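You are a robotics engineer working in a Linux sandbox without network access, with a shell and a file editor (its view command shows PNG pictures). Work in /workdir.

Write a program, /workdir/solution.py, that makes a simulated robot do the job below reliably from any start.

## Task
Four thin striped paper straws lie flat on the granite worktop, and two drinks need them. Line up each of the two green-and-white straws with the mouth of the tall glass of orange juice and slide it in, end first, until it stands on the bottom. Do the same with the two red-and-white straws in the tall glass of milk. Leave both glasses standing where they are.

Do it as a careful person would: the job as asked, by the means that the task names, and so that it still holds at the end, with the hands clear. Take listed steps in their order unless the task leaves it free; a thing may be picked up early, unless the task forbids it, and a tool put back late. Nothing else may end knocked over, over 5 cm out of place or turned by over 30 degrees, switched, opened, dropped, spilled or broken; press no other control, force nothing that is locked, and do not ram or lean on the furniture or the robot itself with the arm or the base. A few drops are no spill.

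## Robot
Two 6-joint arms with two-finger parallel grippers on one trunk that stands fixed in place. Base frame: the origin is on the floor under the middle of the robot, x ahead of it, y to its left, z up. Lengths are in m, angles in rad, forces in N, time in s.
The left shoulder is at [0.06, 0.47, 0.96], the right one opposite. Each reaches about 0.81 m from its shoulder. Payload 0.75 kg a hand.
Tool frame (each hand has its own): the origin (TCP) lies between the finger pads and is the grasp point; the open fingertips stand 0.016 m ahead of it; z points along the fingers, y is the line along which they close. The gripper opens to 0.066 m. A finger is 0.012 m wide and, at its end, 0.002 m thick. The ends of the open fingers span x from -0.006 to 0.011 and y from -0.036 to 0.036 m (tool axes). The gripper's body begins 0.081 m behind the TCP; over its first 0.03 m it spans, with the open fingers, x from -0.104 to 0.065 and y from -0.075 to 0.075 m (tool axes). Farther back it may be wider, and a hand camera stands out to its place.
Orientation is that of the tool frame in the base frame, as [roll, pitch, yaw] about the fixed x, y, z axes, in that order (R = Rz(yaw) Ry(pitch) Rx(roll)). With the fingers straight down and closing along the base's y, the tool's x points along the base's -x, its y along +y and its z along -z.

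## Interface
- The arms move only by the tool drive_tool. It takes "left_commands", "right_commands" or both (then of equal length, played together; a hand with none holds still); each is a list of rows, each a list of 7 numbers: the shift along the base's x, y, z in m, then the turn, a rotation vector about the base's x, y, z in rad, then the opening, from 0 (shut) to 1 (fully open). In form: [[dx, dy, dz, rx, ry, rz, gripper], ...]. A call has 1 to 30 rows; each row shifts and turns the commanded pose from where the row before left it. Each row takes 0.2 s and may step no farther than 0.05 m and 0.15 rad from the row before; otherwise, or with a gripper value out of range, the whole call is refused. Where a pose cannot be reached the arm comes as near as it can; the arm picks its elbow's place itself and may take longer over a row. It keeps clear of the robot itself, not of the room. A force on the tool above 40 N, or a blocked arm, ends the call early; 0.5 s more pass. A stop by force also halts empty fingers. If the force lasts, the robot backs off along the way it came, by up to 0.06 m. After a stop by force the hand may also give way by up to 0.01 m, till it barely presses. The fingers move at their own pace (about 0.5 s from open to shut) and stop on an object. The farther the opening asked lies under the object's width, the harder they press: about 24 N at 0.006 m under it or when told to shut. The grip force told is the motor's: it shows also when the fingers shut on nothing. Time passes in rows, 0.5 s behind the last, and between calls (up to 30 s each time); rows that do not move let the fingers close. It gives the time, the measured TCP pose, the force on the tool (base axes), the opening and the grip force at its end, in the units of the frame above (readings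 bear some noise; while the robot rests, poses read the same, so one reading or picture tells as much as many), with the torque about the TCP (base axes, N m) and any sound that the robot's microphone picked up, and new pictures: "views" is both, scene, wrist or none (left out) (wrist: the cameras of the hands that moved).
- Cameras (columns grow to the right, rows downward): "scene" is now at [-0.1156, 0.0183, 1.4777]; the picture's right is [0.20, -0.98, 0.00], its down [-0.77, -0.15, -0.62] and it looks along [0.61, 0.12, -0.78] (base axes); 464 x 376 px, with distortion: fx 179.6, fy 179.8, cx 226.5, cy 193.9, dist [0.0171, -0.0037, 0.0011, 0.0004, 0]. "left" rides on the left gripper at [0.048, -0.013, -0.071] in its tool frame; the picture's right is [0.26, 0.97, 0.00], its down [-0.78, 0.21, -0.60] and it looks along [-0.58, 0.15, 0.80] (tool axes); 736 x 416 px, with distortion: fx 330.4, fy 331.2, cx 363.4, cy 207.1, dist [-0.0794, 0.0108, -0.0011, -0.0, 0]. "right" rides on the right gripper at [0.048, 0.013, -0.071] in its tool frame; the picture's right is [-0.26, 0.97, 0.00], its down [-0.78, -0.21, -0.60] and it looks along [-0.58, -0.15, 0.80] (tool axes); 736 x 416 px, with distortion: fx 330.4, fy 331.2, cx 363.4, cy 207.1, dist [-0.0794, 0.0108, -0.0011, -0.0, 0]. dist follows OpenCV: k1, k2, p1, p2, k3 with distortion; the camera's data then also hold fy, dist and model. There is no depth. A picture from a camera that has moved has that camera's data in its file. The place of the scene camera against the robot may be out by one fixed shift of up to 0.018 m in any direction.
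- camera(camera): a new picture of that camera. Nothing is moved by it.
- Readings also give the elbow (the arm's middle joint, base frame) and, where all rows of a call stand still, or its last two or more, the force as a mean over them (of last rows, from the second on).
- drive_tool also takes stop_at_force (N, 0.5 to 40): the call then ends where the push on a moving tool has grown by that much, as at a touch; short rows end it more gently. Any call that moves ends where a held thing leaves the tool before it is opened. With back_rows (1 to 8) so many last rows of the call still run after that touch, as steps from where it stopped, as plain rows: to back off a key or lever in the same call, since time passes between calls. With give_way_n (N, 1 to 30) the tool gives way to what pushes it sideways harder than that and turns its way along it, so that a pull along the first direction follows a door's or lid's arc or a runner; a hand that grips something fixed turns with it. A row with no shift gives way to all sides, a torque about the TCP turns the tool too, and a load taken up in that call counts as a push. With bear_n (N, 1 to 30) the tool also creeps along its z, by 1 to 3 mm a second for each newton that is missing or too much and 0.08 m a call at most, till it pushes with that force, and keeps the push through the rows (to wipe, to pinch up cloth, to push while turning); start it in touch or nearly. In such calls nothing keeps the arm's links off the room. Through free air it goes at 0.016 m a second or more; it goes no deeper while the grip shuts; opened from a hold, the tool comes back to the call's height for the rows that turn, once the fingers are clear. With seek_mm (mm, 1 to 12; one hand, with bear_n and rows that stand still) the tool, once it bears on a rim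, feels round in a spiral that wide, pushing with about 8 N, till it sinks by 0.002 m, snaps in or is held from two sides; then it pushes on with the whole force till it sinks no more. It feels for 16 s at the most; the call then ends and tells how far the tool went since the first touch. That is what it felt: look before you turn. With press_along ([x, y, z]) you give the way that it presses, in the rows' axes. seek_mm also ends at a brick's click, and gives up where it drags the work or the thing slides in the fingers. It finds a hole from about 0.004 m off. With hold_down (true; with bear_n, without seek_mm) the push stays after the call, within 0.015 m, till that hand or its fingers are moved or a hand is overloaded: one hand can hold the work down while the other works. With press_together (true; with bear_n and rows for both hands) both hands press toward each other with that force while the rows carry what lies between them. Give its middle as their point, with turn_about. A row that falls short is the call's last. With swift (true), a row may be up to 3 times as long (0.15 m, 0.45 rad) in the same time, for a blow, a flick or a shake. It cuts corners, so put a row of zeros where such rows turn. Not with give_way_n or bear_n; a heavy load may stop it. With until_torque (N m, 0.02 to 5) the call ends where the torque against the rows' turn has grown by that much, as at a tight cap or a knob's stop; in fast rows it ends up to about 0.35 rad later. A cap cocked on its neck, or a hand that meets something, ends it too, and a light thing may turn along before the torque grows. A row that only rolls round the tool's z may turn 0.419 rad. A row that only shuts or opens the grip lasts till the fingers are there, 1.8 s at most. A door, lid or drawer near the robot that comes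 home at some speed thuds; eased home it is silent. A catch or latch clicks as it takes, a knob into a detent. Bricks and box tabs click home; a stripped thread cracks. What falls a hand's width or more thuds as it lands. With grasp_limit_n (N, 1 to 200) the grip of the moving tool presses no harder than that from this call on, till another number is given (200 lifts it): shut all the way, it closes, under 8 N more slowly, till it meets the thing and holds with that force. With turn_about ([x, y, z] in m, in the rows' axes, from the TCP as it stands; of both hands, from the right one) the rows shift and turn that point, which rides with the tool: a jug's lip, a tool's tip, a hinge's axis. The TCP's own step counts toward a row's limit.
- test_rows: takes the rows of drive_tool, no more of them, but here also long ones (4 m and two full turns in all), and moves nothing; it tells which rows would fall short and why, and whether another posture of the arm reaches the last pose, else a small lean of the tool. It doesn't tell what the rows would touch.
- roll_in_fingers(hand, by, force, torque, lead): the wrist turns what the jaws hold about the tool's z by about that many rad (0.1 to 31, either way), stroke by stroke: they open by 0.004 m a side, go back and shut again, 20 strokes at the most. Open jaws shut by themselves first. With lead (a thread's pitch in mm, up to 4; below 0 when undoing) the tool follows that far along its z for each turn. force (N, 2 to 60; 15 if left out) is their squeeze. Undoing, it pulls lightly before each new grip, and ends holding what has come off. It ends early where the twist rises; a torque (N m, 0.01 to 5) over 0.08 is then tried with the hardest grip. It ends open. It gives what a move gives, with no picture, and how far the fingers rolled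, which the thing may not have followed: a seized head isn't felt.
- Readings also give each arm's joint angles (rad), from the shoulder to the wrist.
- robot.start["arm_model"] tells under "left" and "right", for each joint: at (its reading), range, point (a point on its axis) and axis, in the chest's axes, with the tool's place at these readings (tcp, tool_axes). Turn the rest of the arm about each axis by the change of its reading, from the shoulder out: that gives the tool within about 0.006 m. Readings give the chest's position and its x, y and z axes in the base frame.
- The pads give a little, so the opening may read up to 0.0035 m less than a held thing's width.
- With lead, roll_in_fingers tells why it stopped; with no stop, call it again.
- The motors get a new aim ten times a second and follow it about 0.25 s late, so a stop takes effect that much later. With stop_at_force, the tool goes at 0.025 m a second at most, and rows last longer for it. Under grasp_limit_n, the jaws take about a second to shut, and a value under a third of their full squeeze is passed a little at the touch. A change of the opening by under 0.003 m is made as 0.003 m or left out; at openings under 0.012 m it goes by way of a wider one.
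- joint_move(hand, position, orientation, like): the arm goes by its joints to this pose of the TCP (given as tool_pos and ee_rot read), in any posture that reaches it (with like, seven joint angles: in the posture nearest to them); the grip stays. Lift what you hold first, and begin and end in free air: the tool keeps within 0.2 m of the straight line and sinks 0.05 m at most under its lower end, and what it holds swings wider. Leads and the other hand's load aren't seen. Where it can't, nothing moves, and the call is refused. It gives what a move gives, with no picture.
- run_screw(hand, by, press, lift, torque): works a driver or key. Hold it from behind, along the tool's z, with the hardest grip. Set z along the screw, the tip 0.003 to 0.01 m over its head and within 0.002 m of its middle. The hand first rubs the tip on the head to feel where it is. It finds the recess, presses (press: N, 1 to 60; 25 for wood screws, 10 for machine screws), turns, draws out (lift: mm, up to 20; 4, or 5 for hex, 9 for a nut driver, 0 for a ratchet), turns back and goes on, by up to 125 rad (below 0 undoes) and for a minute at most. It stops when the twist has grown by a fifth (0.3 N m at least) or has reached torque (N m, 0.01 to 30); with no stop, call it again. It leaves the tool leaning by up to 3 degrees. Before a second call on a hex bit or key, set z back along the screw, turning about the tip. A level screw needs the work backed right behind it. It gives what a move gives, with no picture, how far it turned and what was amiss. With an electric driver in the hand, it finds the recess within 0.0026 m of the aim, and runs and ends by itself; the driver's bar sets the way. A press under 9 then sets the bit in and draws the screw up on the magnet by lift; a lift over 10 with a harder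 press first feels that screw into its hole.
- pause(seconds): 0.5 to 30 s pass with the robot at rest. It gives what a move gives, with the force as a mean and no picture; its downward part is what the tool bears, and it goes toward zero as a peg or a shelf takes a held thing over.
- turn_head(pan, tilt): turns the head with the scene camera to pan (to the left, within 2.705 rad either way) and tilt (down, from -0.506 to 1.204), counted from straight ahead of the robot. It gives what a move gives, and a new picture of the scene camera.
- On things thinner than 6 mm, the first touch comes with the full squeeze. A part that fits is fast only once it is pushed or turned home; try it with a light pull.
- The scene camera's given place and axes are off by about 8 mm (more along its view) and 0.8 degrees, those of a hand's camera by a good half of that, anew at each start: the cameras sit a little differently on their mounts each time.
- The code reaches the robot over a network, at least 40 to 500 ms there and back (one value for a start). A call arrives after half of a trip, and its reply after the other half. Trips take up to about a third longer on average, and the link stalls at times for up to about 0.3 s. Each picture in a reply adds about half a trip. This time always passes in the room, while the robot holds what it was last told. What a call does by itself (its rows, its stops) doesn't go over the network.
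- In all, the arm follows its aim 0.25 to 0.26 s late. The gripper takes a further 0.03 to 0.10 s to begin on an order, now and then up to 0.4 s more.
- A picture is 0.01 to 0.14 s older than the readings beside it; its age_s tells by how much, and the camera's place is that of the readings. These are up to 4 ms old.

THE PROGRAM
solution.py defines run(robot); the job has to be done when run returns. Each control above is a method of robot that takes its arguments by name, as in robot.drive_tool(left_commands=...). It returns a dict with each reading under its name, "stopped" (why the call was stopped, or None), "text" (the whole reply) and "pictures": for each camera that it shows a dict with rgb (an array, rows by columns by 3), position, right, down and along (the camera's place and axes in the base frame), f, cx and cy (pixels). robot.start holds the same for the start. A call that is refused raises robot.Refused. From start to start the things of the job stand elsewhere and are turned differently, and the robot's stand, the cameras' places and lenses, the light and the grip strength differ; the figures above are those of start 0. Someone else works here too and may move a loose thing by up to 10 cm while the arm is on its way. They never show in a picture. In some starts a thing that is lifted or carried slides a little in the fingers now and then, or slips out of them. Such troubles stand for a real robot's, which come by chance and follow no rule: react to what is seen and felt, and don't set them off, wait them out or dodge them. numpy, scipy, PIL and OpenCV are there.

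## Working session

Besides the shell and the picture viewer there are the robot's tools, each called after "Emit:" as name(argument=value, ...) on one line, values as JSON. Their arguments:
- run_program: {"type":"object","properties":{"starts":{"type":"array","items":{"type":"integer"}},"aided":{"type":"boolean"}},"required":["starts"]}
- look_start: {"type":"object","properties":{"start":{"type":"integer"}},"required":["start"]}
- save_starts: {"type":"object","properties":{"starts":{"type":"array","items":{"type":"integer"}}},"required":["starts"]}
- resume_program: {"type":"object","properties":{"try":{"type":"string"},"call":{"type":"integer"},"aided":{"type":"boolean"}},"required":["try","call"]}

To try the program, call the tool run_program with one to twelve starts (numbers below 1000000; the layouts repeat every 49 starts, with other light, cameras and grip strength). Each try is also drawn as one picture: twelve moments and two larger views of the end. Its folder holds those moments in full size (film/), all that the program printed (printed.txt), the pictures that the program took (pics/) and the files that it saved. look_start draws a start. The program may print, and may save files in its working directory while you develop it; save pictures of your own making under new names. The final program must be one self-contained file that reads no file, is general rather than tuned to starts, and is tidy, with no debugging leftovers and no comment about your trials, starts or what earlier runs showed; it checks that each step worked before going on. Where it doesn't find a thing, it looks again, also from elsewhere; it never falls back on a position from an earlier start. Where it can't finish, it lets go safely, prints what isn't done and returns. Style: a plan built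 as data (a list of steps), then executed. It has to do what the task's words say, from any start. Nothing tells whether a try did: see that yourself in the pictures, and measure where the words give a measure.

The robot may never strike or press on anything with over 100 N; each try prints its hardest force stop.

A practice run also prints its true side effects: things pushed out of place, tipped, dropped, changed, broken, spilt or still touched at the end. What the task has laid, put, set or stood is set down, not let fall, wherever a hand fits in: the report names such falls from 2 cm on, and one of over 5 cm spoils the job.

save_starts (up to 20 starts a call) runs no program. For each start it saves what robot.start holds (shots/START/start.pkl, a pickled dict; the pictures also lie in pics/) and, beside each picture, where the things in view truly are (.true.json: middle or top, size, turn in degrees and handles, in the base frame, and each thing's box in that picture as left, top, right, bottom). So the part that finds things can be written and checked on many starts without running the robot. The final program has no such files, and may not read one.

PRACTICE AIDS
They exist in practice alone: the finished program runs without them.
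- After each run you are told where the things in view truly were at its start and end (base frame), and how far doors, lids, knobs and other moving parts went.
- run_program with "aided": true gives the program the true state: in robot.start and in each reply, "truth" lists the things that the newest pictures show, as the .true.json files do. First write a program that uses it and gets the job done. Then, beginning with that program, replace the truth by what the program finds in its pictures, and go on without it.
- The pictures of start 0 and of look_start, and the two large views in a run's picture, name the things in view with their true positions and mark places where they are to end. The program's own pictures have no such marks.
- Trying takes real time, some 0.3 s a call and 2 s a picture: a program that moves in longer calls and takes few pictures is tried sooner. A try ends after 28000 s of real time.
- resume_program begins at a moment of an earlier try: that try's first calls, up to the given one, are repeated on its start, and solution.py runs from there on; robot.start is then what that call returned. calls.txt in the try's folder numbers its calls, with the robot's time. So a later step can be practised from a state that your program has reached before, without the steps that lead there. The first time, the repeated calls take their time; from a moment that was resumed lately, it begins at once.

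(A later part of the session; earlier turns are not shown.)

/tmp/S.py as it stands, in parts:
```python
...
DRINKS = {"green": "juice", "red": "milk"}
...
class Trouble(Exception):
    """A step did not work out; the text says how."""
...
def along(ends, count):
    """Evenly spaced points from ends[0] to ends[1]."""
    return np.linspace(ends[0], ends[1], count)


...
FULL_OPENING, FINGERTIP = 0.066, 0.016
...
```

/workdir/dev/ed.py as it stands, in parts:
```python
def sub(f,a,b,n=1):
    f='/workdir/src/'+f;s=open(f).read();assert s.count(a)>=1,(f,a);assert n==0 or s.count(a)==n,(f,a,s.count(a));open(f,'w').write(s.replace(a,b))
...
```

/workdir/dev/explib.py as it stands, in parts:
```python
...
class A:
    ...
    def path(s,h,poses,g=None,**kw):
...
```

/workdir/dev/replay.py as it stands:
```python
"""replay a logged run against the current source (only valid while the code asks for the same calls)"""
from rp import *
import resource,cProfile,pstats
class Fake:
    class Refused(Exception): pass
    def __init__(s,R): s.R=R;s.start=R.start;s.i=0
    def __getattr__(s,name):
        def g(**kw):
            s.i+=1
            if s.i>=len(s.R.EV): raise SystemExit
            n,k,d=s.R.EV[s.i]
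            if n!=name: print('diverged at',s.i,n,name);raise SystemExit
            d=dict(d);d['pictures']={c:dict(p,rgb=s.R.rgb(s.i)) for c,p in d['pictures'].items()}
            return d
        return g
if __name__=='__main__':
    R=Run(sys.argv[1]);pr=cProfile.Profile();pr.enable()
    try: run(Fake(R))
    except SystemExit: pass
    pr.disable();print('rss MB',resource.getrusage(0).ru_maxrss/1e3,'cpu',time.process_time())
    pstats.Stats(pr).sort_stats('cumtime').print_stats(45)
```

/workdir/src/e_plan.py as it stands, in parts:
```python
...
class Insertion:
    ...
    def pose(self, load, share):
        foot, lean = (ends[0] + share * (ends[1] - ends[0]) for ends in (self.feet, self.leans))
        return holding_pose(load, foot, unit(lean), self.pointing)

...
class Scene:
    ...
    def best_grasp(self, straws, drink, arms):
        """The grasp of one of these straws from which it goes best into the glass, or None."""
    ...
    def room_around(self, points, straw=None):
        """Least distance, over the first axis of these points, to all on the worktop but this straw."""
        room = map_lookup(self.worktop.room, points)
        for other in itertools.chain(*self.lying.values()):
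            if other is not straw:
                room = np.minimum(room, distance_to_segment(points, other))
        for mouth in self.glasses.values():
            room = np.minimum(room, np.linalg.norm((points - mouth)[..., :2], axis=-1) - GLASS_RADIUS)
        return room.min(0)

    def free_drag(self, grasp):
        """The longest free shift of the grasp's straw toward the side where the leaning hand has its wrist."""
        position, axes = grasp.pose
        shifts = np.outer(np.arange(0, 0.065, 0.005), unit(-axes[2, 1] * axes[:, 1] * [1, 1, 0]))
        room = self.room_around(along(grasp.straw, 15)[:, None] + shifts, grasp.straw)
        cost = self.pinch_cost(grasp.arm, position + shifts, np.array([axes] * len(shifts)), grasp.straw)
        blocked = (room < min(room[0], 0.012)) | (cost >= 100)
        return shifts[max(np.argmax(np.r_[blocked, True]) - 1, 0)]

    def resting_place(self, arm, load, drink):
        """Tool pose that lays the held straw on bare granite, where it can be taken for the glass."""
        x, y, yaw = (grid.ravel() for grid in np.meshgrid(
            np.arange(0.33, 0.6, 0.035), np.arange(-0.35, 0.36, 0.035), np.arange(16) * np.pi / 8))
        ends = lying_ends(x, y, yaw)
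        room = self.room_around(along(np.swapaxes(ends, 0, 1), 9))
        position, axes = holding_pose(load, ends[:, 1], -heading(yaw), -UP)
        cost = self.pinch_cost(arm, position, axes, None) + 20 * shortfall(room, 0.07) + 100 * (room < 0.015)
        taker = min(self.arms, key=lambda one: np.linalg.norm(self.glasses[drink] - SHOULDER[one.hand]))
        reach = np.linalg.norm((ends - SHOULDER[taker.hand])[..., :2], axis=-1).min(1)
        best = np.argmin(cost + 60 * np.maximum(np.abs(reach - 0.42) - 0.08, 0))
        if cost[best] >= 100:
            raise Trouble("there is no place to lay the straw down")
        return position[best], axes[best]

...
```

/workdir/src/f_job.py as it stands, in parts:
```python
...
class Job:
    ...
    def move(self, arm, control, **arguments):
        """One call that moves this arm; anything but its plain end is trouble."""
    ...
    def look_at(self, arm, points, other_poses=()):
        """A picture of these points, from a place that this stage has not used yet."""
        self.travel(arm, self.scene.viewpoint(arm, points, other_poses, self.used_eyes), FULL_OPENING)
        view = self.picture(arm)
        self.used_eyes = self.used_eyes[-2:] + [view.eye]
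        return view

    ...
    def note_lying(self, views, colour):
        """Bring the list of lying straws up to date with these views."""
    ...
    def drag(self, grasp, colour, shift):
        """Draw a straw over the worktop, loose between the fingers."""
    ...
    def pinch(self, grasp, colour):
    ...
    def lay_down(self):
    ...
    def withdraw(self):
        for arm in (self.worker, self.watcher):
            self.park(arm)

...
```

```bash
cd /workdir; cat src/f_job.py
```

```text
# ---------------------------------------------------------------- doing the job

# Joint readings of the left arm; the right one mirrors them.
PARK = np.array([0.19, -0.52, 1.57, 0.0, 2.05, 0.19])
SURVEY = np.array([[-0.40, -0.37, 1.50, 0, 1.96, -0.35], [-0.82, 0.29, 0.81, 0, 1.89, 0.10],
                   [-0.74, 0.35, 0.65, 0, 1.74, -1.70], [-0.27, -0.17, 1.36, 0, 1.31, 2.70],
                   [-0.70, 0.39, 0.63, 0, 1.27, 2.40]])
# A firm grip flattens a paper straw, and a force limit acts too late on so thin a thing.
# Near shut, the fingers can aim only at twice their last opening less whole steps, and they
# squeeze fully if they rest on a thing wider than asked.  So a little more than their aim is
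# asked, again and again, till that aim lies just under the straw's width.
PINCH_WIDTH, LOOSE_WIDTH, AIM_STEP, PINCH_TRIES, PINCH_FAULTS = 0.0055, 0.0057, 0.002, 45, 8
NEAR_OPENINGS, LEANING_OPENINGS = (0.013, 0.014, 0.015), (0.0105, 0.011, 0.0115)
LEANING = 0.1  # From this slope of the line along which they close, the fingers count as leaning.
HOLDING_FORCE, DRAG_FORCE, FAINT_FORCE, GRIP_STIFFNESS = 1.0, 1.2, 0.5, 3800.0
# Shoulder and elbow begin to follow only once their reading lies this far over their command.
LAG_FORWARD = np.array([np.inf, 0.008, 0.005, np.inf, np.inf, np.inf])
LAG_BACKWARD = np.array([-np.inf, 0.037, 0.012, -np.inf, -np.inf, -np.inf])
STRETCHED = 0.7  # With the elbow straighter than this, a brisk move reads as a great force.
ATTEMPTS = 8


def mirrored(joints, arm):
    side = SIDE[arm.hand]
    return joints * [side, 1, 1, side, 1, side]


def glass_outline(mouth, radius=GLASS_RADIUS):
    ring = radius * heading(np.arange(6) * np.pi / 3)
    return np.concatenate([mouth + ring, mouth + ring[::2] + (BOTTOM + 0.02 - RIM) * UP])


class Job:
    """The steps of the plan, and the moves and looks that they are made of."""

    def __init__(self, robot):
        self.robot = robot
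        self.arms = [Arm(hand, robot.start) for hand in SIDE]
        self.scene = Scene(self.arms)
        self.worker, self.watcher = self.arms
        self.load_colour = None
        self.way = None
        self.trail = []  # the poses passed on the way down into a glass
        self.used_eyes = []  # where the present stage has looked from
        self.swings = itertools.cycle([0.0, 0.2, 0.1])
        self.counted = dict.fromkeys(DRINKS, 0)

    # -- moves

    def move(self, arm, control, **arguments):
        """One call that moves this arm; anything but its plain end is trouble."""
        try:
            reply = getattr(self.robot, control)(**arguments)
            for each in self.arms:
                each.update(reply)
            fault = reply["stopped"] or ("out of reach" if "out of reach" in reply["text"] else None)
        except self.robot.Refused as refusal:
            fault = "refused, %s" % refusal
        if fault:
            arm.sent, arm.anchored = arm.read_joints, False
            raise Trouble("the %s arm stopped: %s" % (arm.hand, fault))

    def anchor(self, arm):
        """Command the arm to where it is, so that its command is known exactly."""
        arm.sent, arm.anchored = np.clip(arm.read_joints, JOINT_LOW, JOINT_HIGH), True
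        position, axes, _, _ = forward(arm.hand, arm.sent)
        with contextlib.suppress(Trouble):
            self.move(arm, "joint_move", hand=arm.hand, position=position.tolist(),
                      orientation=Rotation.from_matrix(axes).as_euler("xyz").tolist(), like=arm.posture)

    def send(self, arm, nodes, opening=None):
        """Command these joint readings one after the other; the tool goes straight between them."""
        arm.asked_opening = arm.asked_opening if opening is None else opening
        grip = float(min(arm.asked_opening / FULL_OPENING, 1.0))
        nodes = np.clip(nodes, JOINT_LOW - 0.04, JOINT_HIGH + 0.04)
        positions, axes, _, _ = forward(arm.hand, np.vstack([arm.sent, nodes]))
        rows = []
        for shift, spin in zip(np.diff(positions, axis=0), turn_between(axes[:-1], axes[1:])):
            count = int(max(np.linalg.norm(shift) / 0.04, np.linalg.norm(spin) / 0.13)) + 1
            rows += [(np.r_[shift, spin] / count).tolist() + [grip]] * count
        for first in range(0, len(rows), 30):
            self.move(arm, "drive_tool", **{arm.hand + "_commands": rows[first:first + 30]})
        arm.sent = nodes[-1]

    def grip(self, arm, opening):
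        self.send(arm, [arm.sent], opening)

    def sweep(self, arm, nodes, opening=None):
        """Move evenly through these joint readings, in free air."""
        if not arm.anchored:
            self.anchor(arm)
        between = []
        for last, node in zip([arm.sent, *nodes], nodes):
            positions, axes, _, _ = forward(arm.hand, along([last, node], 41))
            length = np.linalg.norm(np.diff(positions, axis=0), axis=1).max() * 40
            angle = np.linalg.norm(turn_between(axes[:-1], axes[1:]), axis=1).max() * 40
            rows = max(length / 0.039, angle / 0.128, np.abs(node - last).max() / 0.2)
            count = int(rows * (2 if min(last[2], node[2]) < STRETCHED else 1)) + 1
            between.extend(along([last, node], count + 1)[1:])
        self.send(arm, between, opening)

    def travel(self, arm, joints, opening=None):
        """Go to these true joint angles by a free way."""
        arm.asked_opening = arm.asked_opening if opening is None else opening
        self.sweep(arm, self.scene.route(arm, joints) - arm.errors[:6])

    def park(self, arm):
        joints = mirrored(PARK, arm) + arm.errors[:6]
        if np.abs(arm.joints - joints).max() > 0.2:
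            self.travel(arm, joints, FULL_OPENING if arm.load is None else None)

    def nudge(self, arm, position, axes, lowering=False):
        """Move the command by what the tool lacks to this true pose, which makes up for its sag.

        First the play is taken up, within which friction keeps a joint from following.
        """
        lack, lag = arm.lack(position, axes), arm.read_joints - arm.sent
        lag = np.where(lack > 0.003, np.minimum(lag, LAG_FORWARD), lag)
        if not lowering:
            lag = np.where(lack < -0.003, np.maximum(lag, LAG_BACKWARD), lag)
        taut = arm.read_joints - lag
        self.send(arm, [taut, taut + lack] if np.abs(taut - arm.sent).max() > 0.005 else [taut + lack])

    def settle(self, arm, position, axes, tries=3):
        """Nudge until the fingertips, or the free end of a held straw, are where they belong."""
        point = GRIP if arm.load is None else arm.load[1]
        for _ in range(tries):
            now, now_axes = arm.pose()
            miss = position + axes @ point - now - now_axes @ point
            if np.hypot(*miss[:2]) < 0.002 and abs(miss[2]) < 0.008:
                break
            self.nudge(arm, position, axes)

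    def rise(self, arm, height):
        """Bring the fingertips straight up to this height over the worktop."""
        position, axes = arm.pose()
        self.nudge(arm, np.r_[position[:2], TOP + FINGERTIP + height], axes)

    def feel_down(self, arm, position, axes, depth=0.01):
        """Lower the tool till it bears on something or is `depth` past this pose, then ease off.

        Gives the height over the pose at which it stopped.
        """
        height, followed, stalls = arm.pose()[0][2] - position[2], None, 0
        for _ in range(20):
            self.nudge(arm, position + (height - 0.0035) * UP, axes, lowering=True)
            last, height = height, arm.pose()[0][2] - position[2]
            stalls = stalls + 1 if last - height < 0.0012 else 0
            if followed is None or stalls == 0 or height > last + 0.002:
                followed = arm.sent
            if height < -depth:
                return height
            if stalls >= (2 if height < 0.008 else 3):
                self.send(arm, [followed])
                return height
        raise Trouble("the %s hand does not come down" % arm.hand)

    def lower_to_top(self, arm, position, axes):
        self.settle(arm, position + 0.012 * approach(axes), axes)
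        if self.feel_down(arm, position, axes) > 0.01:
            raise Trouble("the fingers met something over the worktop")

    def feels_straw(self, arm):
        for _ in range(3):
            if arm.squeeze > FAINT_FORCE:
                return True
            self.grip(arm, arm.asked_opening)
        return False

    def raise_command(self, arm, height):
        position, axes, _, _ = forward(arm.hand, arm.sent)
        self.send(arm, [inverse(arm.hand, position + height * UP, axes)])

    def ease_off(self, arm):
        """Take the weight off the fingertips, till they no longer drag on the worktop."""
        ceiling = arm.pose()[0][2] + 0.0005
        for _ in range(6):
            if arm.squeeze < DRAG_FORCE or arm.pose()[0][2] > ceiling:
                return
            self.raise_command(arm, 0.003)

    def narrow(self, arm, narrowest):
        """Close the fingers to the one aim that lies within a step over this opening."""
        aim = narrowest + (2 * arm.opening - narrowest) % AIM_STEP
        with contextlib.suppress(Trouble):  # A grip that grazes the straw is told as a loss.
            self.grip(arm, min(max(aim + 0.0008, PINCH_WIDTH), arm.opening - 0.0032))

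    def close_on_straw(self, arm):
        """Square the straw between the fingers without pressing it, then press it lightly.

        Leaning fingers wedge the straw while one of them drags, so they are kept just off the worktop.
        """
        floor, leaning = arm.fingertip_height, abs(arm.pose()[1][2, 1]) > LEANING
        wider = itertools.cycle(LEANING_OPENINGS if leaning else NEAR_OPENINGS)
        squared, dragging, faults = False, False, 0
        self.ease_off(arm)
        for _ in range(PINCH_TRIES):
            self.narrow(arm, PINCH_WIDTH - 0.001 if squared and not dragging else LOOSE_WIDTH)
            spare, lifted = arm.opening - PINCH_WIDTH, arm.fingertip_height - floor
            empty = spare < -0.00055 and arm.squeeze < FAINT_FORCE
            dragging, too_high = leaning and lifted < 0.0002, lifted > 0.0014
            squared = (squared or (spare < 0.00085 and not dragging)) and not empty
            if spare > 0.00035:
                self.ease_off(arm)
            elif lifted < 0.0018 and arm.squeeze > max(HOLDING_FORCE, (spare + 0.0002) * GRIP_STIFFNESS):
                return
            faults += empty or too_high
            if faults > PINCH_FAULTS:
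                break
            self.grip(arm, next(wider))
            if too_high:
                position, axes = arm.pose()
                self.nudge(arm, position - 0.002 * UP, axes, lowering=True)
                dragging = True
            elif dragging:
                self.raise_command(arm, 0.0015)
        raise Trouble("the fingers missed the straw")

    def lift_straw(self, arm, position, axes):
        for _ in range(2):
            self.rise(arm, 0.025)
            if self.feels_straw(arm):
                return
            # A straw that hangs on faintly is not to fall; one that stayed behind is wedged in anew.
            self.feel_down(arm, position, axes)
        raise Trouble("the straw did not come up with the fingers")

    # -- looks

    def picture(self, arm):
        picture = self.robot.camera(camera=arm.hand)["pictures"][arm.hand]
        view = View(arm, picture, self.scene.other(arm))
        if self.scene.worktop:
            self.scene.worktop.add(view)
        return view

    def look_at(self, arm, points, other_poses=()):
        """A picture of these points, from a place that this stage has not used yet."""
        self.travel(arm, self.scene.viewpoint(arm, points, other_poses, self.used_eyes), FULL_OPENING)
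        view = self.picture(arm)
        self.used_eyes = self.used_eyes[-2:] + [view.eye]
        return view

    def look_around(self):
        """Pictures of the whole worktop from both hands, from other places each time."""
        views, shift = [], next(self.swings) * np.array([1, -0.3, 0, 0, 0, -1])
        for arm in self.arms:
            self.park(self.scene.other(arm))
            for joints in SURVEY + shift:
                self.travel(arm, mirrored(joints, arm) + arm.errors[:6], FULL_OPENING)
                views.append(self.picture(arm))
        return views

    def note_lying(self, views, colour):
        """Bring the list of lying straws up to date with these views."""
        straws = []
        for straw in self.scene.lying[colour]:
            refined = refine_lying(views, colour, straw)
            if refined is not None or straw_shown(views, colour, straw)[1] < 0.25:
                straws.append(straw if refined is None else refined)
        self.scene.lying[colour] = []
        for straw in straws + find_lying(views, colour):
            if not any(same_straw(straw, known) for known in self.scene.lying[colour]):
                self.scene.lying[colour].append(straw)

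    def note_glass(self, views, drink):
        """Bring a glass's place up to date; gives how far it has shifted, or None if it is not seen."""
        mouth = find_glass(views, drink, self.scene.glasses[drink])
        if mouth is None:
            return None
        shift, self.scene.glasses[drink] = mouth - self.scene.glasses[drink], mouth
        self.scene.standing[drink] = [ends + shift for ends in self.scene.standing[drink]]
        return shift

    def note_standing(self, views, colour):
        drink, most = DRINKS[colour], 2 - len(self.scene.lying[colour])
        straws = find_standing(views, colour, self.scene.glasses[drink], most)
        self.counted[colour] = len(straws)
        # Straws that were put in but are not seen now are still kept clear of.
        unseen = self.scene.standing[drink] if len(straws) < most else []
        self.scene.standing[drink] = straws + unseen[:2]

    def held_straw(self):
        position, axes = self.worker.pose()
        return position + self.worker.load @ axes.T

    def find_load(self, seen, above=0.0):
        """The straw in the worker's fingers, by the watcher's view and the worker's own, or None."""
        views = [seen, self.picture(self.worker)]
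        return find_held(views, self.load_colour, self.worker.pose(), self.worker.load, above)

    def measure_load(self, seen):
        """Bring the straw's place in the fingers up to date; gives how far it has shifted."""
        load = self.find_load(seen, OVER_DRINK)
        if load is None:
            raise Trouble("the straw is not seen in the fingers")
        shift, self.worker.load = np.abs(load - self.worker.load).max(), load
        return shift

    def holds_straw(self):
        """Tell by the squeeze or, where that is too faint, by a look."""
        arm = self.worker
        if arm.load is not None and not self.feels_straw(arm):
            arm.load = self.find_load(self.look_at(self.watcher, along(self.held_straw(), 9)))
        return arm.load is not None

    def sight_straw(self, grasp, position, axes, straw):
        """Correct a grasp's pose, and the straw's ends, by a picture from close over them."""
        view = self.picture(grasp.arm)
        seen = refine_lying([view], self.load_colour, straw)
        if seen is None or distance_to_segment(along(seen, 9)[1:-1], straw).max() > 0.008:
            self.note_lying([view], self.load_colour)
            raise Trouble("the straw is not where it was")
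        swing = about(2, np.cross(unit(straw[1] - straw[0]), unit(seen[1] - seen[0]))[2])
        return seen[0] + swing @ (position - straw[0]), swing @ axes, seen

    # -- steps

    def unfold(self):
        for arm in self.arms:
            park = mirrored(PARK, arm)
            self.sweep(arm, [np.r_[arm.joints[0], park[1:5], arm.joints[5]], park], FULL_OPENING)

    def survey(self):
        self.scene.worktop = None
        views = self.look_around()
        self.scene.worktop = Worktop(self.arms, views)
        glasses = {drink: find_glass(views, drink) for drink in DRINKS.values()}
        if any(mouth is None for mouth in glasses.values()):
            raise Trouble("a glass was not found")
        self.scene.glasses = glasses
        self.scene.lying = {colour: find_lying(views, colour) for colour in DRINKS}

    def inspect_glass(self, colour):
        if self.worker.load is not None:
            return
        mouth = self.scene.glasses[DRINKS[colour]]
        points = np.r_[glass_outline(mouth), glass_outline(mouth + 0.06 * UP, 0.05)[:6]]
        views = [self.look_at(arm, points) for arm in self.arms]
        self.note_glass(views, DRINKS[colour])
        self.note_standing(views, colour)

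    def take_stock(self, colour):
        """Search for a straw that is neither lying, nor held, nor standing where it was seen."""
        def missing():
            return 2 - len(self.scene.lying[colour]) - self.counted[colour] - (self.worker.load is not None)

        if missing() > 0 and self.worker.load is None:
            self.inspect_glass(colour)
            if missing() > 0:
                views = self.look_around()
                for each, drink in DRINKS.items():
                    self.note_glass(views, drink)
                    self.note_lying(views, each)

    def pick_up(self, colour):
        if self.worker.load is not None:
            if self.load_colour == colour:
                return
            self.lay_down()
        scene, straws = self.scene, self.scene.lying[colour]
        if not straws:
            raise Trouble("no %s straw was found on the worktop" % colour)
        self.withdraw()
        grasp = scene.best_grasp(straws, DRINKS[colour], self.arms)
        if grasp is not None:
            self.pinch(grasp, colour)
            return
        grasps = [grasp for arm in self.arms for straw in straws
                  for grasp in scene.grasps(arm, straw, (0.03, 0.06, 0.09))]
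        if not grasps:
            raise Trouble("no %s straw is within reach" % colour)
        self.pinch(min(grasps, key=lambda grasp: grasp.cost), colour)
        self.lay_down()
        raise Trouble("the straw first had to be laid within better reach")

    def straddle(self, grasp, colour):
        """Set the fingers down on either side of the straw; gives the pose that this takes."""
        arm, scene = grasp.arm, self.scene
        self.worker, self.watcher, self.load_colour = arm, scene.other(arm), colour
        (position, axes), straw = grasp.pose, grasp.straw
        scene.failed_pinches.append(position)
        self.travel(arm, arm.solve(position + HOVER * approach(axes), axes), LOOK_OPENING)
        for height in (HOVER, 0.025):
            self.settle(arm, position + height * approach(axes), axes, 2)
            position, axes, straw = self.sight_straw(grasp, position, axes, straw)
        arm.asked_opening = PINCH_OPENING
        # Of leaning fingers only the lower one can push the straw, so it is set down nearer to it.
        position = position + 0.009 * axes[2, 1] * axes[:, 1]
        self.lower_to_top(arm, position, axes)
        self.grip(arm, NEAR_OPENINGS[0])
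        if abs(axes[2, 1]) > LEANING:
            self.feel_down(arm, position, axes)  # Closing has lifted the lower one of leaning fingers.
        return position, axes

    def drag(self, grasp, colour, shift):
        """Draw a straw over the worktop, loose between the fingers."""
        arm, scene = grasp.arm, self.scene
        self.straddle(grasp, colour)
        self.narrow(arm, LOOSE_WIDTH)
        row = (shift / 15).tolist() + [0, 0, 0, arm.asked_opening / FULL_OPENING]
        self.move(arm, "drive_tool", bear_n=2, press_along=[0, 0, -1], **{arm.hand + "_commands": [row] * 15})
        arm.sent, arm.anchored = arm.read_joints, False
        self.grip(arm, NEAR_OPENINGS[0])
        self.rise(arm, HOVER + 0.01)
        scene.failed_pinches.pop()
        self.note_lying([self.look_at(arm, np.r_[along(grasp.straw, 6), along(grasp.straw + shift, 6)])], colour)

    def pinch(self, grasp, colour):
        arm, scene = grasp.arm, self.scene
        position, axes = self.straddle(grasp, colour)
        self.close_on_straw(arm)
        self.lift_straw(arm, position, axes)
        arm.load = grasp.load
        scene.lying[colour] = [each for each in scene.lying[colour] if each is not grasp.straw]
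        scene.failed_pinches.pop()
        self.rise(arm, HOVER + 0.01)

    def lay_down(self):
        arm, colour = self.worker, self.load_colour
        self.park(self.watcher)
        position, axes = self.scene.resting_place(arm, arm.load, DRINKS[colour])
        self.travel(arm, arm.solve(position + HOVER * UP, axes))
        self.settle(arm, position + 0.03 * UP, axes)
        self.lower_to_top(arm, position, axes)
        self.scene.lying[colour].append(position + arm.load @ axes.T)
        self.grip(arm, LOOK_OPENING)
        arm.load = None
        self.rise(arm, HOVER + 0.01)
        self.note_lying([self.picture(arm)], colour)

    def line_up(self, colour):
        arm, scene, drink = self.worker, self.scene, DRINKS[colour]
        self.park(self.watcher)
        way = self.way = scene.insertion(arm, arm.load, drink)
        if way is None:
            self.lay_down()
            raise Trouble("the straw does not go in as it was held")
        self.travel(arm, arm.solve(*way.pose(arm.load, 0.0)))
        self.settle(arm, *way.pose(arm.load, 0.0))
        points = np.r_[glass_outline(scene.glasses[drink]), along(self.held_straw(), 7)[2:],
                       way.feet[1] + np.outer([0.08, 0.11, 0.14], unit(way.leans[1]))]
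        ahead = [arm.solve(*way.pose(arm.load, 1.0)), arm.solve(*way.retreat(arm.load))]
        seen = self.look_at(self.watcher, points, ahead)
        shift, slip = self.note_glass([seen], drink), self.measure_load(seen)
        if shift is None:
            self.note_glass([self.look_at(self.watcher, glass_outline(scene.glasses[drink], 0.12))], drink)
        if shift is None or np.linalg.norm(shift) > 0.01:
            raise Trouble("the glass of %s is not where it was" % drink)
        if slip > 0.02:
            raise Trouble("the straw has shifted in the fingers")
        way.feet += shift
        self.settle(arm, *way.pose(arm.load, 0.0))

    def descend(self, shares):
        for share in shares:
            self.trail.append(self.worker.pose())
            self.settle(self.worker, *self.way.pose(self.worker.load, share), 2)

    def foot_in_glass(self, drink):
        return np.linalg.norm((self.held_straw()[1] - self.scene.glasses[drink])[:2]) < BORE_RADIUS + 0.002

    def enter(self, colour):
        self.descend((0.1, 0.25))
        seen = self.picture(self.watcher)
        shift, slip = self.note_glass([seen], DRINKS[colour]), self.measure_load(seen)
        if slip > 0.02 or (shift is not None and np.linalg.norm(shift) > 0.01):
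            raise Trouble("the straw or the glass has shifted")
        if not self.foot_in_glass(DRINKS[colour]):
            raise Trouble("the straw has missed the mouth")

    def slide_down(self):
        arm = self.worker
        self.descend((0.45, 0.65, 0.82, 0.93))
        with contextlib.suppress(Trouble):  # On the bottom the straw may slide in the fingers.
            self.feel_down(arm, *self.way.pose(arm.load, 1.0), depth=0.0)
        self.measure_load(self.picture(self.watcher))
        if self.held_straw()[1, 2] > BOTTOM + 0.014:
            raise Trouble("the straw stopped short of the bottom")

    def let_go(self, colour):
        arm = self.worker
        self.scene.standing[DRINKS[colour]].append(self.held_straw()[::-1])
        position, axes = arm.pose()
        self.send(arm, [arm.sent] * 3, RELEASE_OPENING)
        arm.load, self.trail = None, []
        self.nudge(arm, position + self.way.withdrawal, axes)
        self.grip(arm, FULL_OPENING)

    def check_standing(self, colour, count):
        self.note_standing([self.picture(arm) for arm in self.arms], colour)
        if self.counted[colour] < count:
            raise Trouble("the straw is not seen standing in the glass")

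    def withdraw(self):
        for arm in (self.worker, self.watcher):
            self.park(arm)

    # -- after trouble

    def recover(self):
        """Bring the working hand back into free air, and find out whether it has its straw."""
        arm = self.worker
        while self.trail:
            self.settle(arm, *self.trail.pop(), 1 if self.trail else 3)
        if arm.pose()[0][2] < TOP + HOVER:
            if arm.load is None:
                self.grip(arm, PINCH_OPENING)
            self.rise(arm, HOVER + 0.01)
        self.holds_straw()

    def give_up(self):
        if self.worker.load is not None:
            self.lay_down()

    def attempt(self, name, action, *arguments):
        """Do one step; tells whether it worked."""
        try:
            getattr(self, action)(*arguments)
        except Trouble as trouble:
            print("%s: %s" % (name, trouble))
            return False
        return True

    def carry_out(self, stage):
        """Do a stage's steps, from the first one again after trouble; tells whether it is done."""
        self.used_eyes = []
        for _ in range(ATTEMPTS):
            for step in stage.steps:
                if not self.attempt(stage.name, *step):
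                    break
                if step is stage.steps[-1] or (stage.count and self.counted[stage.colour] >= stage.count):
                    return True
            self.attempt(stage.name, "recover")
        self.attempt(stage.name, "give_up")
        return False


@dataclass
class Stage:
    """Steps to be done in order; they end early once `count` straws of `colour` stand in their glass."""
    name: str
    steps: list
    colour: str = None
    count: int = 0


def build_plan():
    def straw_steps(colour, count):
        return [("take_stock", colour), ("pick_up", colour), ("line_up", colour), ("enter", colour),
                ("slide_down",), ("let_go", colour), ("check_standing", colour, count)]

    plan = [Stage("raise the hands", [("unfold",)]), Stage("survey the worktop", [("survey",)])]
    plan += [Stage("stand %s straw %d in the %s" % (colour, count, drink),
                   straw_steps(colour, count), colour, count)
             for colour, drink in DRINKS.items() for count in (1, 2)]
    plan += [Stage("see both %s straws in the %s" % (colour, drink),
                   [("inspect_glass", colour)] + straw_steps(colour, 2), colour, 2)
             for colour, drink in DRINKS.items()]
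    return plan + [Stage("take the hands clear", [("withdraw",)])]


def run(robot):
    job = Job(robot)
    for stage in build_plan():
        if (stage.count and not job.scene.glasses) or not job.carry_out(stage):
            print("not done:", stage.name)
```

```bash
cd /workdir; cat dev/t59.py; cat dev/exp_drag.py; cat build.sh; cat dev/hook.py; grep -n "class Worktop" -A75 src/c_views.py
```

```text
from replay import *
from PIL import Image
ims=[]
for name,colour in (('044_start8','red'),('044_start22','red'),('044_start27','green'),('044_start21','green')):
    R=Run(name);job=Job(Fake(R));job.unfold();job.survey();sc=job.scene
    for a in job.arms: a.read_joints=mirrored(PARK,a)
    s=max(sc.lying[colour],key=lambda s:min([x.cost for a in job.arms for x in sc.grasps(a,s)]+[99]))
    g=sc.best_grasp([s],DRINKS[colour],job.arms);p,A=g.pose
    shifts=np.outer(np.arange(0,.065,.005),unit(-A[2,1]*A[:,1]*[1,1,0]))
    print(name,s.round(3).tolist(),'roll',np.degrees(np.arcsin(A[2,1])).round(),'drag',sc.free_drag(g))
    pts=along(s,15)[:,None]+shifts
    print(' map ',(map_lookup(sc.worktop.room,pts).min(0)*1e3).round());print(' room',(sc.room_around(pts,s)*1e3).round());print(' cost',sc.pinch_cost(g.arm,p+shifts,np.array([A]*13),s).round(1))
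    best=[]
    for sh in shifts:
        t=s+sh;keep=sc.lying[colour];sc.lying[colour]=[t if x is s else x for x in keep]
        best.append(min([x.cost for a in job.arms for x in sc.grasps(a,t)]+[99]));sc.lying[colour]=keep
    print(' next',np.round(best,1))
    im=np.uint8(np.minimum(sc.worktop.room*4000,200)+55*(sc.worktop.room>0));im=np.dstack([im]*3)
    for c in DRINKS:
        for e in sc.lying[c]:
            a,b=[tuple(((x[:2]-MAP_CORNER)/CELL).astype(int)[::-1].tolist()) for x in e];cv2.line(im,a,b,(255,0,0) if c=='red' else (0,200,0),1)
    ims.append(im[40:440,150:750][::-1,::-1])
Image.fromarray(np.vstack([np.hstack(ims[:2]),np.hstack(ims[2:])])).save('/tmp/room.png')

def _run(robot):
    job=Job(robot);job.unfold();job.survey();rnd=np.random.default_rng(1)
    for k in range(10):
        colour=list(DRINKS)[1-k//5]
        try:
            job.withdraw();job.used_eyes=[]
            job.scene.failed_pinches=[]
            gs=[g for arm in job.arms for s in job.scene.lying[colour] for g in job.scene.grasps(arm,s) if abs(g.pose[1][2,1])>(.3 if k%3!=2 else .2) and g.cost<22]
            if k in(0,5):
                g=min(job.scene.lying[colour],key=lambda s:-min([x.cost for a in job.arms for x in job.scene.grasps(a,s)]+[99]))
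                gs=sorted([x for x in gs if x.straw is g],key=lambda x:x.cost)[:3]
            rnd.shuffle(gs)
            g=next((g for g in gs[:30] if np.linalg.norm(job.scene.free_drag(g))>.03),None)
            if g is None: _w('none');continue
            shift=job.scene.free_drag(g);n0=_ST['n']
            job.drag(g,colour,shift)
            new=min(job.scene.lying[colour],key=lambda s:np.linalg.norm(s.mean(0)-g.straw.mean(0)-shift))
            if (new[1]-new[0])@(g.straw[1]-g.straw[0])<0: new=new[::-1]
            i=np.argmin(np.linalg.norm(g.straw-g.pose[0],axis=1));u=unit(shift)
            _w('DRAG',k,n0,'roll %.0f'%np.degrees(np.arcsin(g.pose[1][2,1])),'pitch %.0f'%np.degrees(np.arcsin(g.pose[1][2,0])),'asked %.0f'%(1e3*np.linalg.norm(shift)),'near %.0f far %.0f'%tuple(1e3*(new-g.straw)[[i,1-i]]@u),'known',len(job.scene.lying[colour]))
        except Trouble as t:
            print(k,colour,t);job.attempt('r','recover')
#!/bin/sh
cd /workdir; cat src/*.py > solution.py; [ "$1" = final ] || cat dev/hook.py >> solution.py; python -m py_compile solution.py && wc -l solution.py


# ======== development hook ========
import pickle as _pk, traceback as _tb, time as _tm
_LOG=open('dev.txt','w');_EV=[];_ST={'t':0,'truth':None,'n':0}
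def _w(*a):
    with np.printoptions(precision=4,suppress=True,linewidth=250): print('%6.1f'%_ST['t'],*a,file=_LOG,flush=True)
class _Robot:
    def __init__(s,r): s._r=r;s.start=r.start;s.Refused=r.Refused;s.keep('start',{},r.start)
    def keep(s,name,kw,rep):
        d={k:v for k,v in rep.items() if k!='pictures'};d['pictures']={c:{k:v for k,v in p.items() if k!='rgb'} for c,p in (rep.get('pictures') or {}).items()}
        _EV.append((name,kw,d));_ST['t']=rep.get('t',_ST['t']);_ST['n']=len(_EV)-1
        if rep.get('truth'): _ST['truth']=rep['truth']
        tx=rep.get('text','')
        extra=[l for l in tx.split('\n') if not l.startswith(('t:','left','right','chest','head'))]
        extra+=[l for l in tx.split('\n') if 'out of reach' in l]
        if name in('drive_tool','joint_move') and (rep.get('stopped') or extra): _w('   REPLY',rep.get('stopped'),extra)
    def __getattr__(s,name):
        f=getattr(s._r,name)
        def g(**kw):
            rep=f(**kw);s.keep(name,kw,rep);return rep
        return g
def _wrap(owner,name,after=None,before=None):
    f=owner[name] if isinstance(owner,dict) else getattr(owner,name)
    def g(*a,**k):
        if before: before(*a,**k)
        r=f(*a,**k)
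        if after: after(r,*a,**k)
        return r
    if isinstance(owner,dict): owner[name]=g
    else: setattr(owner,name,g)
def _sent(r,job,arm,poses,*a,**k):
    _CALLS.append(('send',[],(arm.hand,_ST['n'],len(poses),arm.anchored),{},(arm.sent,arm.read_joints,arm.pose()[0])))
    p,R=arm.pose()
    _w('   #%d'%_ST['n'],arm.hand[0],'p',p,'lag',((forward(arm.hand,arm.read_joints)[0]-forward(arm.hand,arm.sent)[0])*1e3).round(1),((arm.read_joints-arm.sent)*1e3).round().astype(int),'F %.0f'%arm.upward_force,'op %.1f/%.1f/%.1f'%(arm.asked_opening*1e3,arm.opening*1e3,arm.squeeze),'' if arm.load is None else 'foot %s'%(p+R@arm.load[1]).round(4),'q',arm.joints.round(2))
_wrap(Job,'send',_sent)
_wrap(Arm,'update',lambda r,arm,reply:setattr(arm,'upward_force',reply[arm.hand+'_contact_force'][2]))
def _nudged(r,job,arm,p,R,**k):
    pt=GRIP if arm.load is None else arm.load[1];n,A=arm.pose();_w('        miss',((n+A@pt-p-R@pt)*1e3).round(1),np.degrees(turn_between(R,A)).round(1))
_wrap(Job,'nudge',_nudged)
def _pic(v,job,arm):
    wt=job.scene.worktop;e,A=arm.camera(v.shot.read_joints)
    _w('   #%d PIC'%_ST['n'],arm.hand,'ties',wt and sum(t[0] is v.shot for t in wt.ties),'off',((v.eye-e)*1e3).round(1),np.degrees(turn_between(A,v.shot.axes)).round(2));v.n=_ST['n'];_LAST[:]=[v];_CALLS.append(('pic',_vs([v]),(),{},None))
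    if wt:
        for t in _ST['truth'] or []:
            if t['name']=='paper straw' and (t['centre'][2]>.905): _w('        TRUE',t)
_wrap(Job,'picture',_pic)
for _n in [n for n in vars(Job) if n in 'survey pick_up pinch lay_down line_up enter slide_down let_go check_standing withdraw recover look_at park feel_down look_around inspect_glass give_up close_on_straw anchor'.split()]:
    _wrap(Job,_n,(lambda n:lambda r,*a,**k:r is not None and n=='feel_down' and _w('  touch at',r))(_n),(lambda n:lambda job,*a,**k:_w(n.upper(),[x for x in a if isinstance(x,(str,int))]))(_n))
_wrap(Job,'survey',lambda r,job:_w(job.scene.glasses,job.scene.lying,[(np.degrees(a.errors[:6]).round(1),(a.errors[6:9]*1e3).round(1)) for a in job.arms]))
_CALLS=[];_LAST=[]
def _vs(views): return [(v.n,v.shot.arm.hand,v.eye,v.shot.axes,v.shot.arm.errors) for v in views]
def _rec(n):
    def after(r,views,*a,**k):
        _CALLS.append((n,_vs(views),a,k,r));_w('  ',n,[v.n for v in views],a[0],'->',None if r is None else np.array(r).round(4).tolist())
    return after
for _n in ('find_glass','find_held','find_standing','find_lying'): _wrap(globals(),_n,_rec(_n))
_wrap(Job,'sight_straw',lambda r,job,g,p,R,s:(_w('   sight',((r[2]-s)*1e3).round(1).tolist(),'shift',((r[0]-p)*1e3).round(1)),_CALLS.append(('sight',_vs(_LAST),(job.load_colour,s),{},r[2]))))
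_wrap(Scene,'best_grasp',lambda g,*a,**k:_w('   grasp',g and (g.arm.hand,round(g.cost,2),g.pose[0],g.pose[1][:,2],g.load.round(4).tolist())))
_wrap(Job,'line_up',lambda r,job,*a:_w('   way cost',job.way.cost,'feet',(job.way.feet-job.scene.glasses[DRINKS[a[0]]]).round(4).tolist(),'leans',job.way.leans.round(2).tolist(),'pointing',job.way.pointing))
_run=run;_print=print
def print(*a,**k):
    if 'file' not in k: _w('PRINT',*a)
    _print(*a,**k)
def run(robot):
    try: _run(_Robot(robot))
    except Exception: _w(_tb.format_exc());raise
    finally: _w('END cpu',_tm.process_time(),__import__('resource').getrusage(0)[:3]);_pk.dump((_EV,_CALLS),open('log.pkl','wb'))
192:class Worktop:
193-    """Ties the shots together by the granite, which also calibrates the arms."""
194-
195-    POSE_SPREAD = np.array([0.0012] * 3 + [0.004] * 3)
196-    LATER_SHOTS = 20
197-
198-    def __init__(self, arms, views):
199-        self.arms, self.survey = arms, [view.shot for view in views]
200-        self.shots = list(self.survey)
201-        for reach in (40, 8, 3):
202-            for view in views:
203-                view.flatten()
204-            self.ties = self.tie(itertools.combinations(self.survey, 2), reach)
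205-            self.adjust()
206-        if len({shot for tie in self.ties for shot in tie[:2]}) < 0.7 * len(views):
207-            raise Trouble("the pictures of the worktop do not fit together")
208-        for view in views:
209-            view.flatten()
210-        total = sum(shot.grain for shot in self.survey)
211-        bare = np.zeros(MAP_SIZE, np.uint8)
212-        for shot in self.survey:
213-            rest = total - shot.grain
214-            energy = blur(shot.grain ** 2, 3.0) * blur(rest ** 2, 3.0)
215-            bare |= blur(shot.grain * rest, 3.0) > 0.7 * np.sqrt(energy + 1e-6)
216-        bare = cv2.morphologyEx(bare, cv2.MORPH_OPEN, disc(0.006 / CELL))
217-        bare = cv2.morphologyEx(bare, cv2.MORPH_CLOSE, disc(0.012 / CELL))
218-        # Distance from each cell to what is not bare granite, and to what of that is behind the edge.
219-        self.room = cv2.distanceTransform(bare, cv2.DIST_L2, 5) * CELL
220-        before_edge = 1 - np.maximum.accumulate(bare, axis=0)
221-        self.to_clutter = cv2.distanceTransform(bare | before_edge, cv2.DIST_L2, 5) * CELL
222-
223-    @staticmethod
224-    def tie(pairs, reach):
225-        matches = [(first, second, match_grain(first, second, reach)) for first, second in pairs]
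226-        return [(first, second, *rays) for first, second, rays in matches if rays]
227-
228-    def add(self, view):
229-        view.flatten()
230-        self.shots = self.survey + (self.shots[len(self.survey):] + [view.shot])[-self.LATER_SHOTS:]
231-        self.ties = [tie for tie in self.ties if tie[0] in self.shots]
232-        self.ties += self.tie([(view.shot, known) for known in self.survey], 8)
233-        view.shot.covered = view.shot.grain = None
234-        self.adjust()
235-
236-    def adjust(self):
237-        """Least squares for all camera poses and both arms' errors."""
238-        poses = 6 * len(self.shots)
239-        slot = {shot: np.arange(6 * i, 6 * i + 6) for i, shot in enumerate(self.shots)}
240-        slot.update({arm: poses + np.arange(15 * i, 15 * i + 15) for i, arm in enumerate(self.arms)})
241-        for _ in range(4):
242-            normal, gradient = np.zeros((poses + 30,) * 2), np.zeros(poses + 30)
243-
244-            def include(owners, slope, miss):
245-                index = np.concatenate([slot[owner] for owner in owners])
246-                normal[np.ix_(index, index)] += slope.T @ slope
247-                gradient[index] += slope.T @ miss
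248-
249-            for arm in self.arms:
250-                include([arm], np.diag(1 / arm.ERROR_SPREAD), arm.errors / arm.ERROR_SPREAD)
251-                own = [shot for shot in self.shots if shot.arm is arm]
252-                misses = np.array([self.pose_misses(arm, own, arm.errors + step)
253-                                   for step in np.vstack([np.zeros(15), 1e-5 * np.eye(15)])])
254-                for i, shot in enumerate(own):
255-                    slope = np.c_[np.eye(6), (misses[1:, i] - misses[0, i]).T / 1e-5]
256-                    include([shot, arm], slope / self.POSE_SPREAD[:, None],
257-                            misses[0, i] / self.POSE_SPREAD)
258-            for first, second, rays, other_rays in self.ties:
259-                (spots, slope), (others, other_slope) = first.hits(rays), second.hits(other_rays)
260-                miss = spots - others
261-                weight = 1 / (0.001 * (1 + (miss ** 2).sum(1, keepdims=True) / 0.001 ** 2) ** 0.25)
262-                slope = np.concatenate([slope, -other_slope], -1) * weight[:, :, None]
263-                include([first, second], slope.reshape(-1, 12), (miss * weight).ravel())
264-
265-            step = -np.linalg.solve(normal, gradient)
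266-            for arm in self.arms:
267-                arm.errors = arm.errors + step[slot[arm]]
```

```bash
cd /workdir; cat dev/ed.py; cat > /tmp/e1.py <<'EOF'
import sys; sys.path.insert(0,'dev')
from ed import *
sub('f_job.py','''    def pick_up(self, colour):
        if self.worker.load is not None:
            if self.load_colour == colour:
                return
            self.lay_down()
        scene, straws = self.scene, self.scene.lying[colour]
        if not straws:
            raise Trouble("no %s straw was found on the worktop" % colour)
        self.withdraw()
        grasp = scene.best_grasp(straws, DRINKS[colour], self.arms)
        if grasp is not None:
            self.pinch(grasp, colour)
            return
        grasps = [grasp for arm in self.arms for straw in straws
                  for grasp in scene.grasps(arm, straw, (0.03, 0.06, 0.09))]
''','''    def choose_grasp(self, colour):
        """The best grasp, or None; a straw that only steeply leaning fingers reach is first drawn nearer."""
        for drags in itertools.count():
            if not self.scene.lying[colour]:
                raise Trouble("no %s straw was found on the worktop" % colour)
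            self.withdraw()
            grasp = self.scene.best_grasp(self.scene.lying[colour], DRINKS[colour], self.arms)
            if grasp is None or abs(grasp.pose[1][2, 1]) < STEEP or drags == MOST_DRAGS:
                return grasp
            shift = self.scene.free_drag(grasp)
            if np.linalg.norm(shift) < SHORTEST_DRAG:
                return grasp
            self.drag(grasp, colour, shift)

    def pick_up(self, colour):
        if self.worker.load is not None:
            if self.load_colour == colour:
                return
            self.lay_down()
        grasp = self.choose_grasp(colour)
        if grasp is not None:
            self.pinch(grasp, colour)
            return
        grasps = [grasp for arm in self.arms for straw in self.scene.lying[colour]
                  for grasp in self.scene.grasps(arm, straw, (0.03, 0.06, 0.09))]
''')
sub('f_job.py','''LEANING = 0.1  # From this slope of the line along which they close, the fingers count as leaning.
''','''# From these slopes of the line along which they close, the fingers count as leaning, and as steeply so.
LEANING, STEEP = 0.1, 0.2
MOST_DRAGS, SHORTEST_DRAG = 2, 0.018
''')
sub('f_job.py','''        row = (shift / 15).tolist() + [0, 0, 0, arm.asked_opening / FULL_OPENING]
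        self.move(arm, "drive_tool", bear_n=2, press_along=[0, 0, -1], **{arm.hand + "_commands": [row] * 15})
''','''        rows = [(shift / 15).tolist() + [0, 0, 0, arm.asked_opening / FULL_OPENING]] * 15
        self.move(arm, "drive_tool", bear_n=2, press_along=[0, 0, -1], **{arm.hand + "_commands": rows})
''')
sub('f_job.py','''        self.note_lying([self.look_at(arm, np.r_[along(grasp.straw, 6), along(grasp.straw + shift, 6)])], colour)
''','''        swept = np.r_[along(grasp.straw, 6), along(grasp.straw + shift, 6)]
        self.note_lying([self.look_at(arm, swept)], colour)
''')
sub('e_plan.py','min(room[0], 0.012)','min(room[0], 0.003)')
sub('e_plan.py','''"""The longest free shift of the grasp's straw toward the side where the leaning hand has its wrist."""''','''"""The longest free shift of the grasp's straw toward the wrist of the leaning hand."""''')
EOF
python /tmp/e1.py; sed -i "s/'survey pick_up pinch/'survey pick_up drag pinch/" dev/hook.py; ./build.sh; awk 'length>110' src/*.py; cd dev; timeout 500 python t59.py
```

```text
def sub(f,a,b,n=1):
    f='/workdir/src/'+f;s=open(f).read();assert s.count(a)>=1,(f,a);assert n==0 or s.count(a)==n,(f,a,s.count(a));open(f,'w').write(s.replace(a,b))
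def between(f,a,b,new):
    f='/workdir/src/'+f;s=open(f).read();i=s.index(a);j=s.index(b,i+1) if b else len(s);open(f,'w').write(s[:i]+new+s[j:])
1691 solution.py
044_start8 [[0.658, -0.219, 0.903], [0.609, -0.028, 0.903]] roll -22.0 drag [-0.0436 -0.0113 -0.    ]
 map  [28. 24. 20. 15. 13. 10. 10.  7.  6.  3.  2.  3.  3.]
 room [28. 24. 20. 15. 13. 10. 10.  7.  6.  3.  1.  3.  0.]
 cost [4.4 5.5 6.6 7.4 8.  9.2 9.2 9.9 9.6 9.1 8.2 7.2 5.6]
 next [17.5 14.4 12.2 12.3 12.3 12.1  7.2  4.6  4.3  4.3  4.3  4.2  3.8]
044_start22 [[0.681, -0.232, 0.903], [0.548, -0.087, 0.903]] roll 15.0 drag [-0.0295 -0.027  -0.    ]
 map  [42. 40. 36. 31. 25. 20. 16. 10.  5.  0.  0.  0.  0.]
 room [42. 40. 36. 31. 25. 20. 16. 10.  5.  0.  0.  0.  0.]
 cost [1.  0.4 0.1 0.  0.  0.  0.  0.  0.  0.  0.  0.  0. ]
 next [5.6 4.4 4.  3.8 3.7 3.6 1.6 1.1 0.8 0.6 0.6 0.6 0.6]
044_start27 [[0.445, 0.15, 0.903], [0.642, 0.163, 0.903]] roll 22.0 drag [-0.004   0.0599 -0.    ]
 map  [ 0.  2.  8. 12. 16. 22. 27. 32. 36. 37. 32. 26. 22.]
 room [ 0.  2.  8. 12. 16. 23. 27. 32. 36. 37. 32. 26. 22.]
 cost [0.6 0.4 0.3 0.1 0.3 0.6 1.1 1.8 2.4 3.  3.5 3.9 5. ]
 next [12.   9.8  7.7  5.2  4.4  3.2  2.3  1.8  1.6  1.4  1.1  1.   1. ]
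044_start21 [[0.417, 0.028, 0.903], [0.614, 0.041, 0.903]] roll -15.0 drag [-0.004   0.0599 -0.    ]
 map  [ 0.  0.  0.  4.  9. 15. 20. 24. 30. 34. 39. 44. 50.]
 room [ 0.  0.  0.  4.  9. 15. 20. 24. 30. 34. 39. 43. 49.]
 cost [0.8 0.3 0.1 0.1 0.1 0.  0.  0.  0.  0.  0.  0.  0. ]
 next [4.7 3.6 2.4 1.6 1.1 0.9 0.8 0.6 0.3 0.3 0.2 0.2 0.1]
```

```bash
cd /workdir; cat > /tmp/e2.py <<'EOF'
import sys; sys.path.insert(0,'dev')
from ed import *
sub('e_plan.py','''"""Least distance, over the first axis of these points, to all on the worktop but this straw."""''','''"""Distance from these points to all that is on the worktop but this straw."""''')
sub('e_plan.py','''        return room.min(0)
''','''        return room
''')
sub('e_plan.py','''        room = self.room_around(along(grasp.straw, 15)[:, None] + shifts, grasp.straw)
''','''        room = self.room_around(along(grasp.straw, 21)[:, None] + shifts, grasp.straw)
''')
sub('e_plan.py','''(room < min(room[0], 0.003)) | (cost >= 100)''','''(room < np.minimum(room[:, :1], 0.003)).any(0) | (cost >= 100)''')
sub('e_plan.py','''along(np.swapaxes(ends, 0, 1), 9))''','''along(np.swapaxes(ends, 0, 1), 9)).min(0)''')
EOF
python /tmp/e2.py; ./build.sh; sed -i "s/sc.room_around(pts,s)\*1e3/sc.room_around(pts,s).min(0)*1e3/" dev/t59.py; cd dev; timeout 500 python t59.py | grep -v '^ '
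```

```text
1691 solution.py
044_start8 [[0.658, -0.219, 0.903], [0.609, -0.028, 0.903]] roll -22.0 drag [-0.0436 -0.0113 -0.    ]
044_start22 [[0.681, -0.232, 0.903], [0.548, -0.087, 0.903]] roll 15.0 drag [-0.0295 -0.027  -0.    ]
044_start27 [[0.445, 0.15, 0.903], [0.642, 0.163, 0.903]] roll 22.0 drag [-0.004   0.0599 -0.    ]
044_start21 [[0.417, 0.028, 0.903], [0.614, 0.041, 0.903]] roll -15.0 drag [-0.004   0.0599 -0.    ]
```

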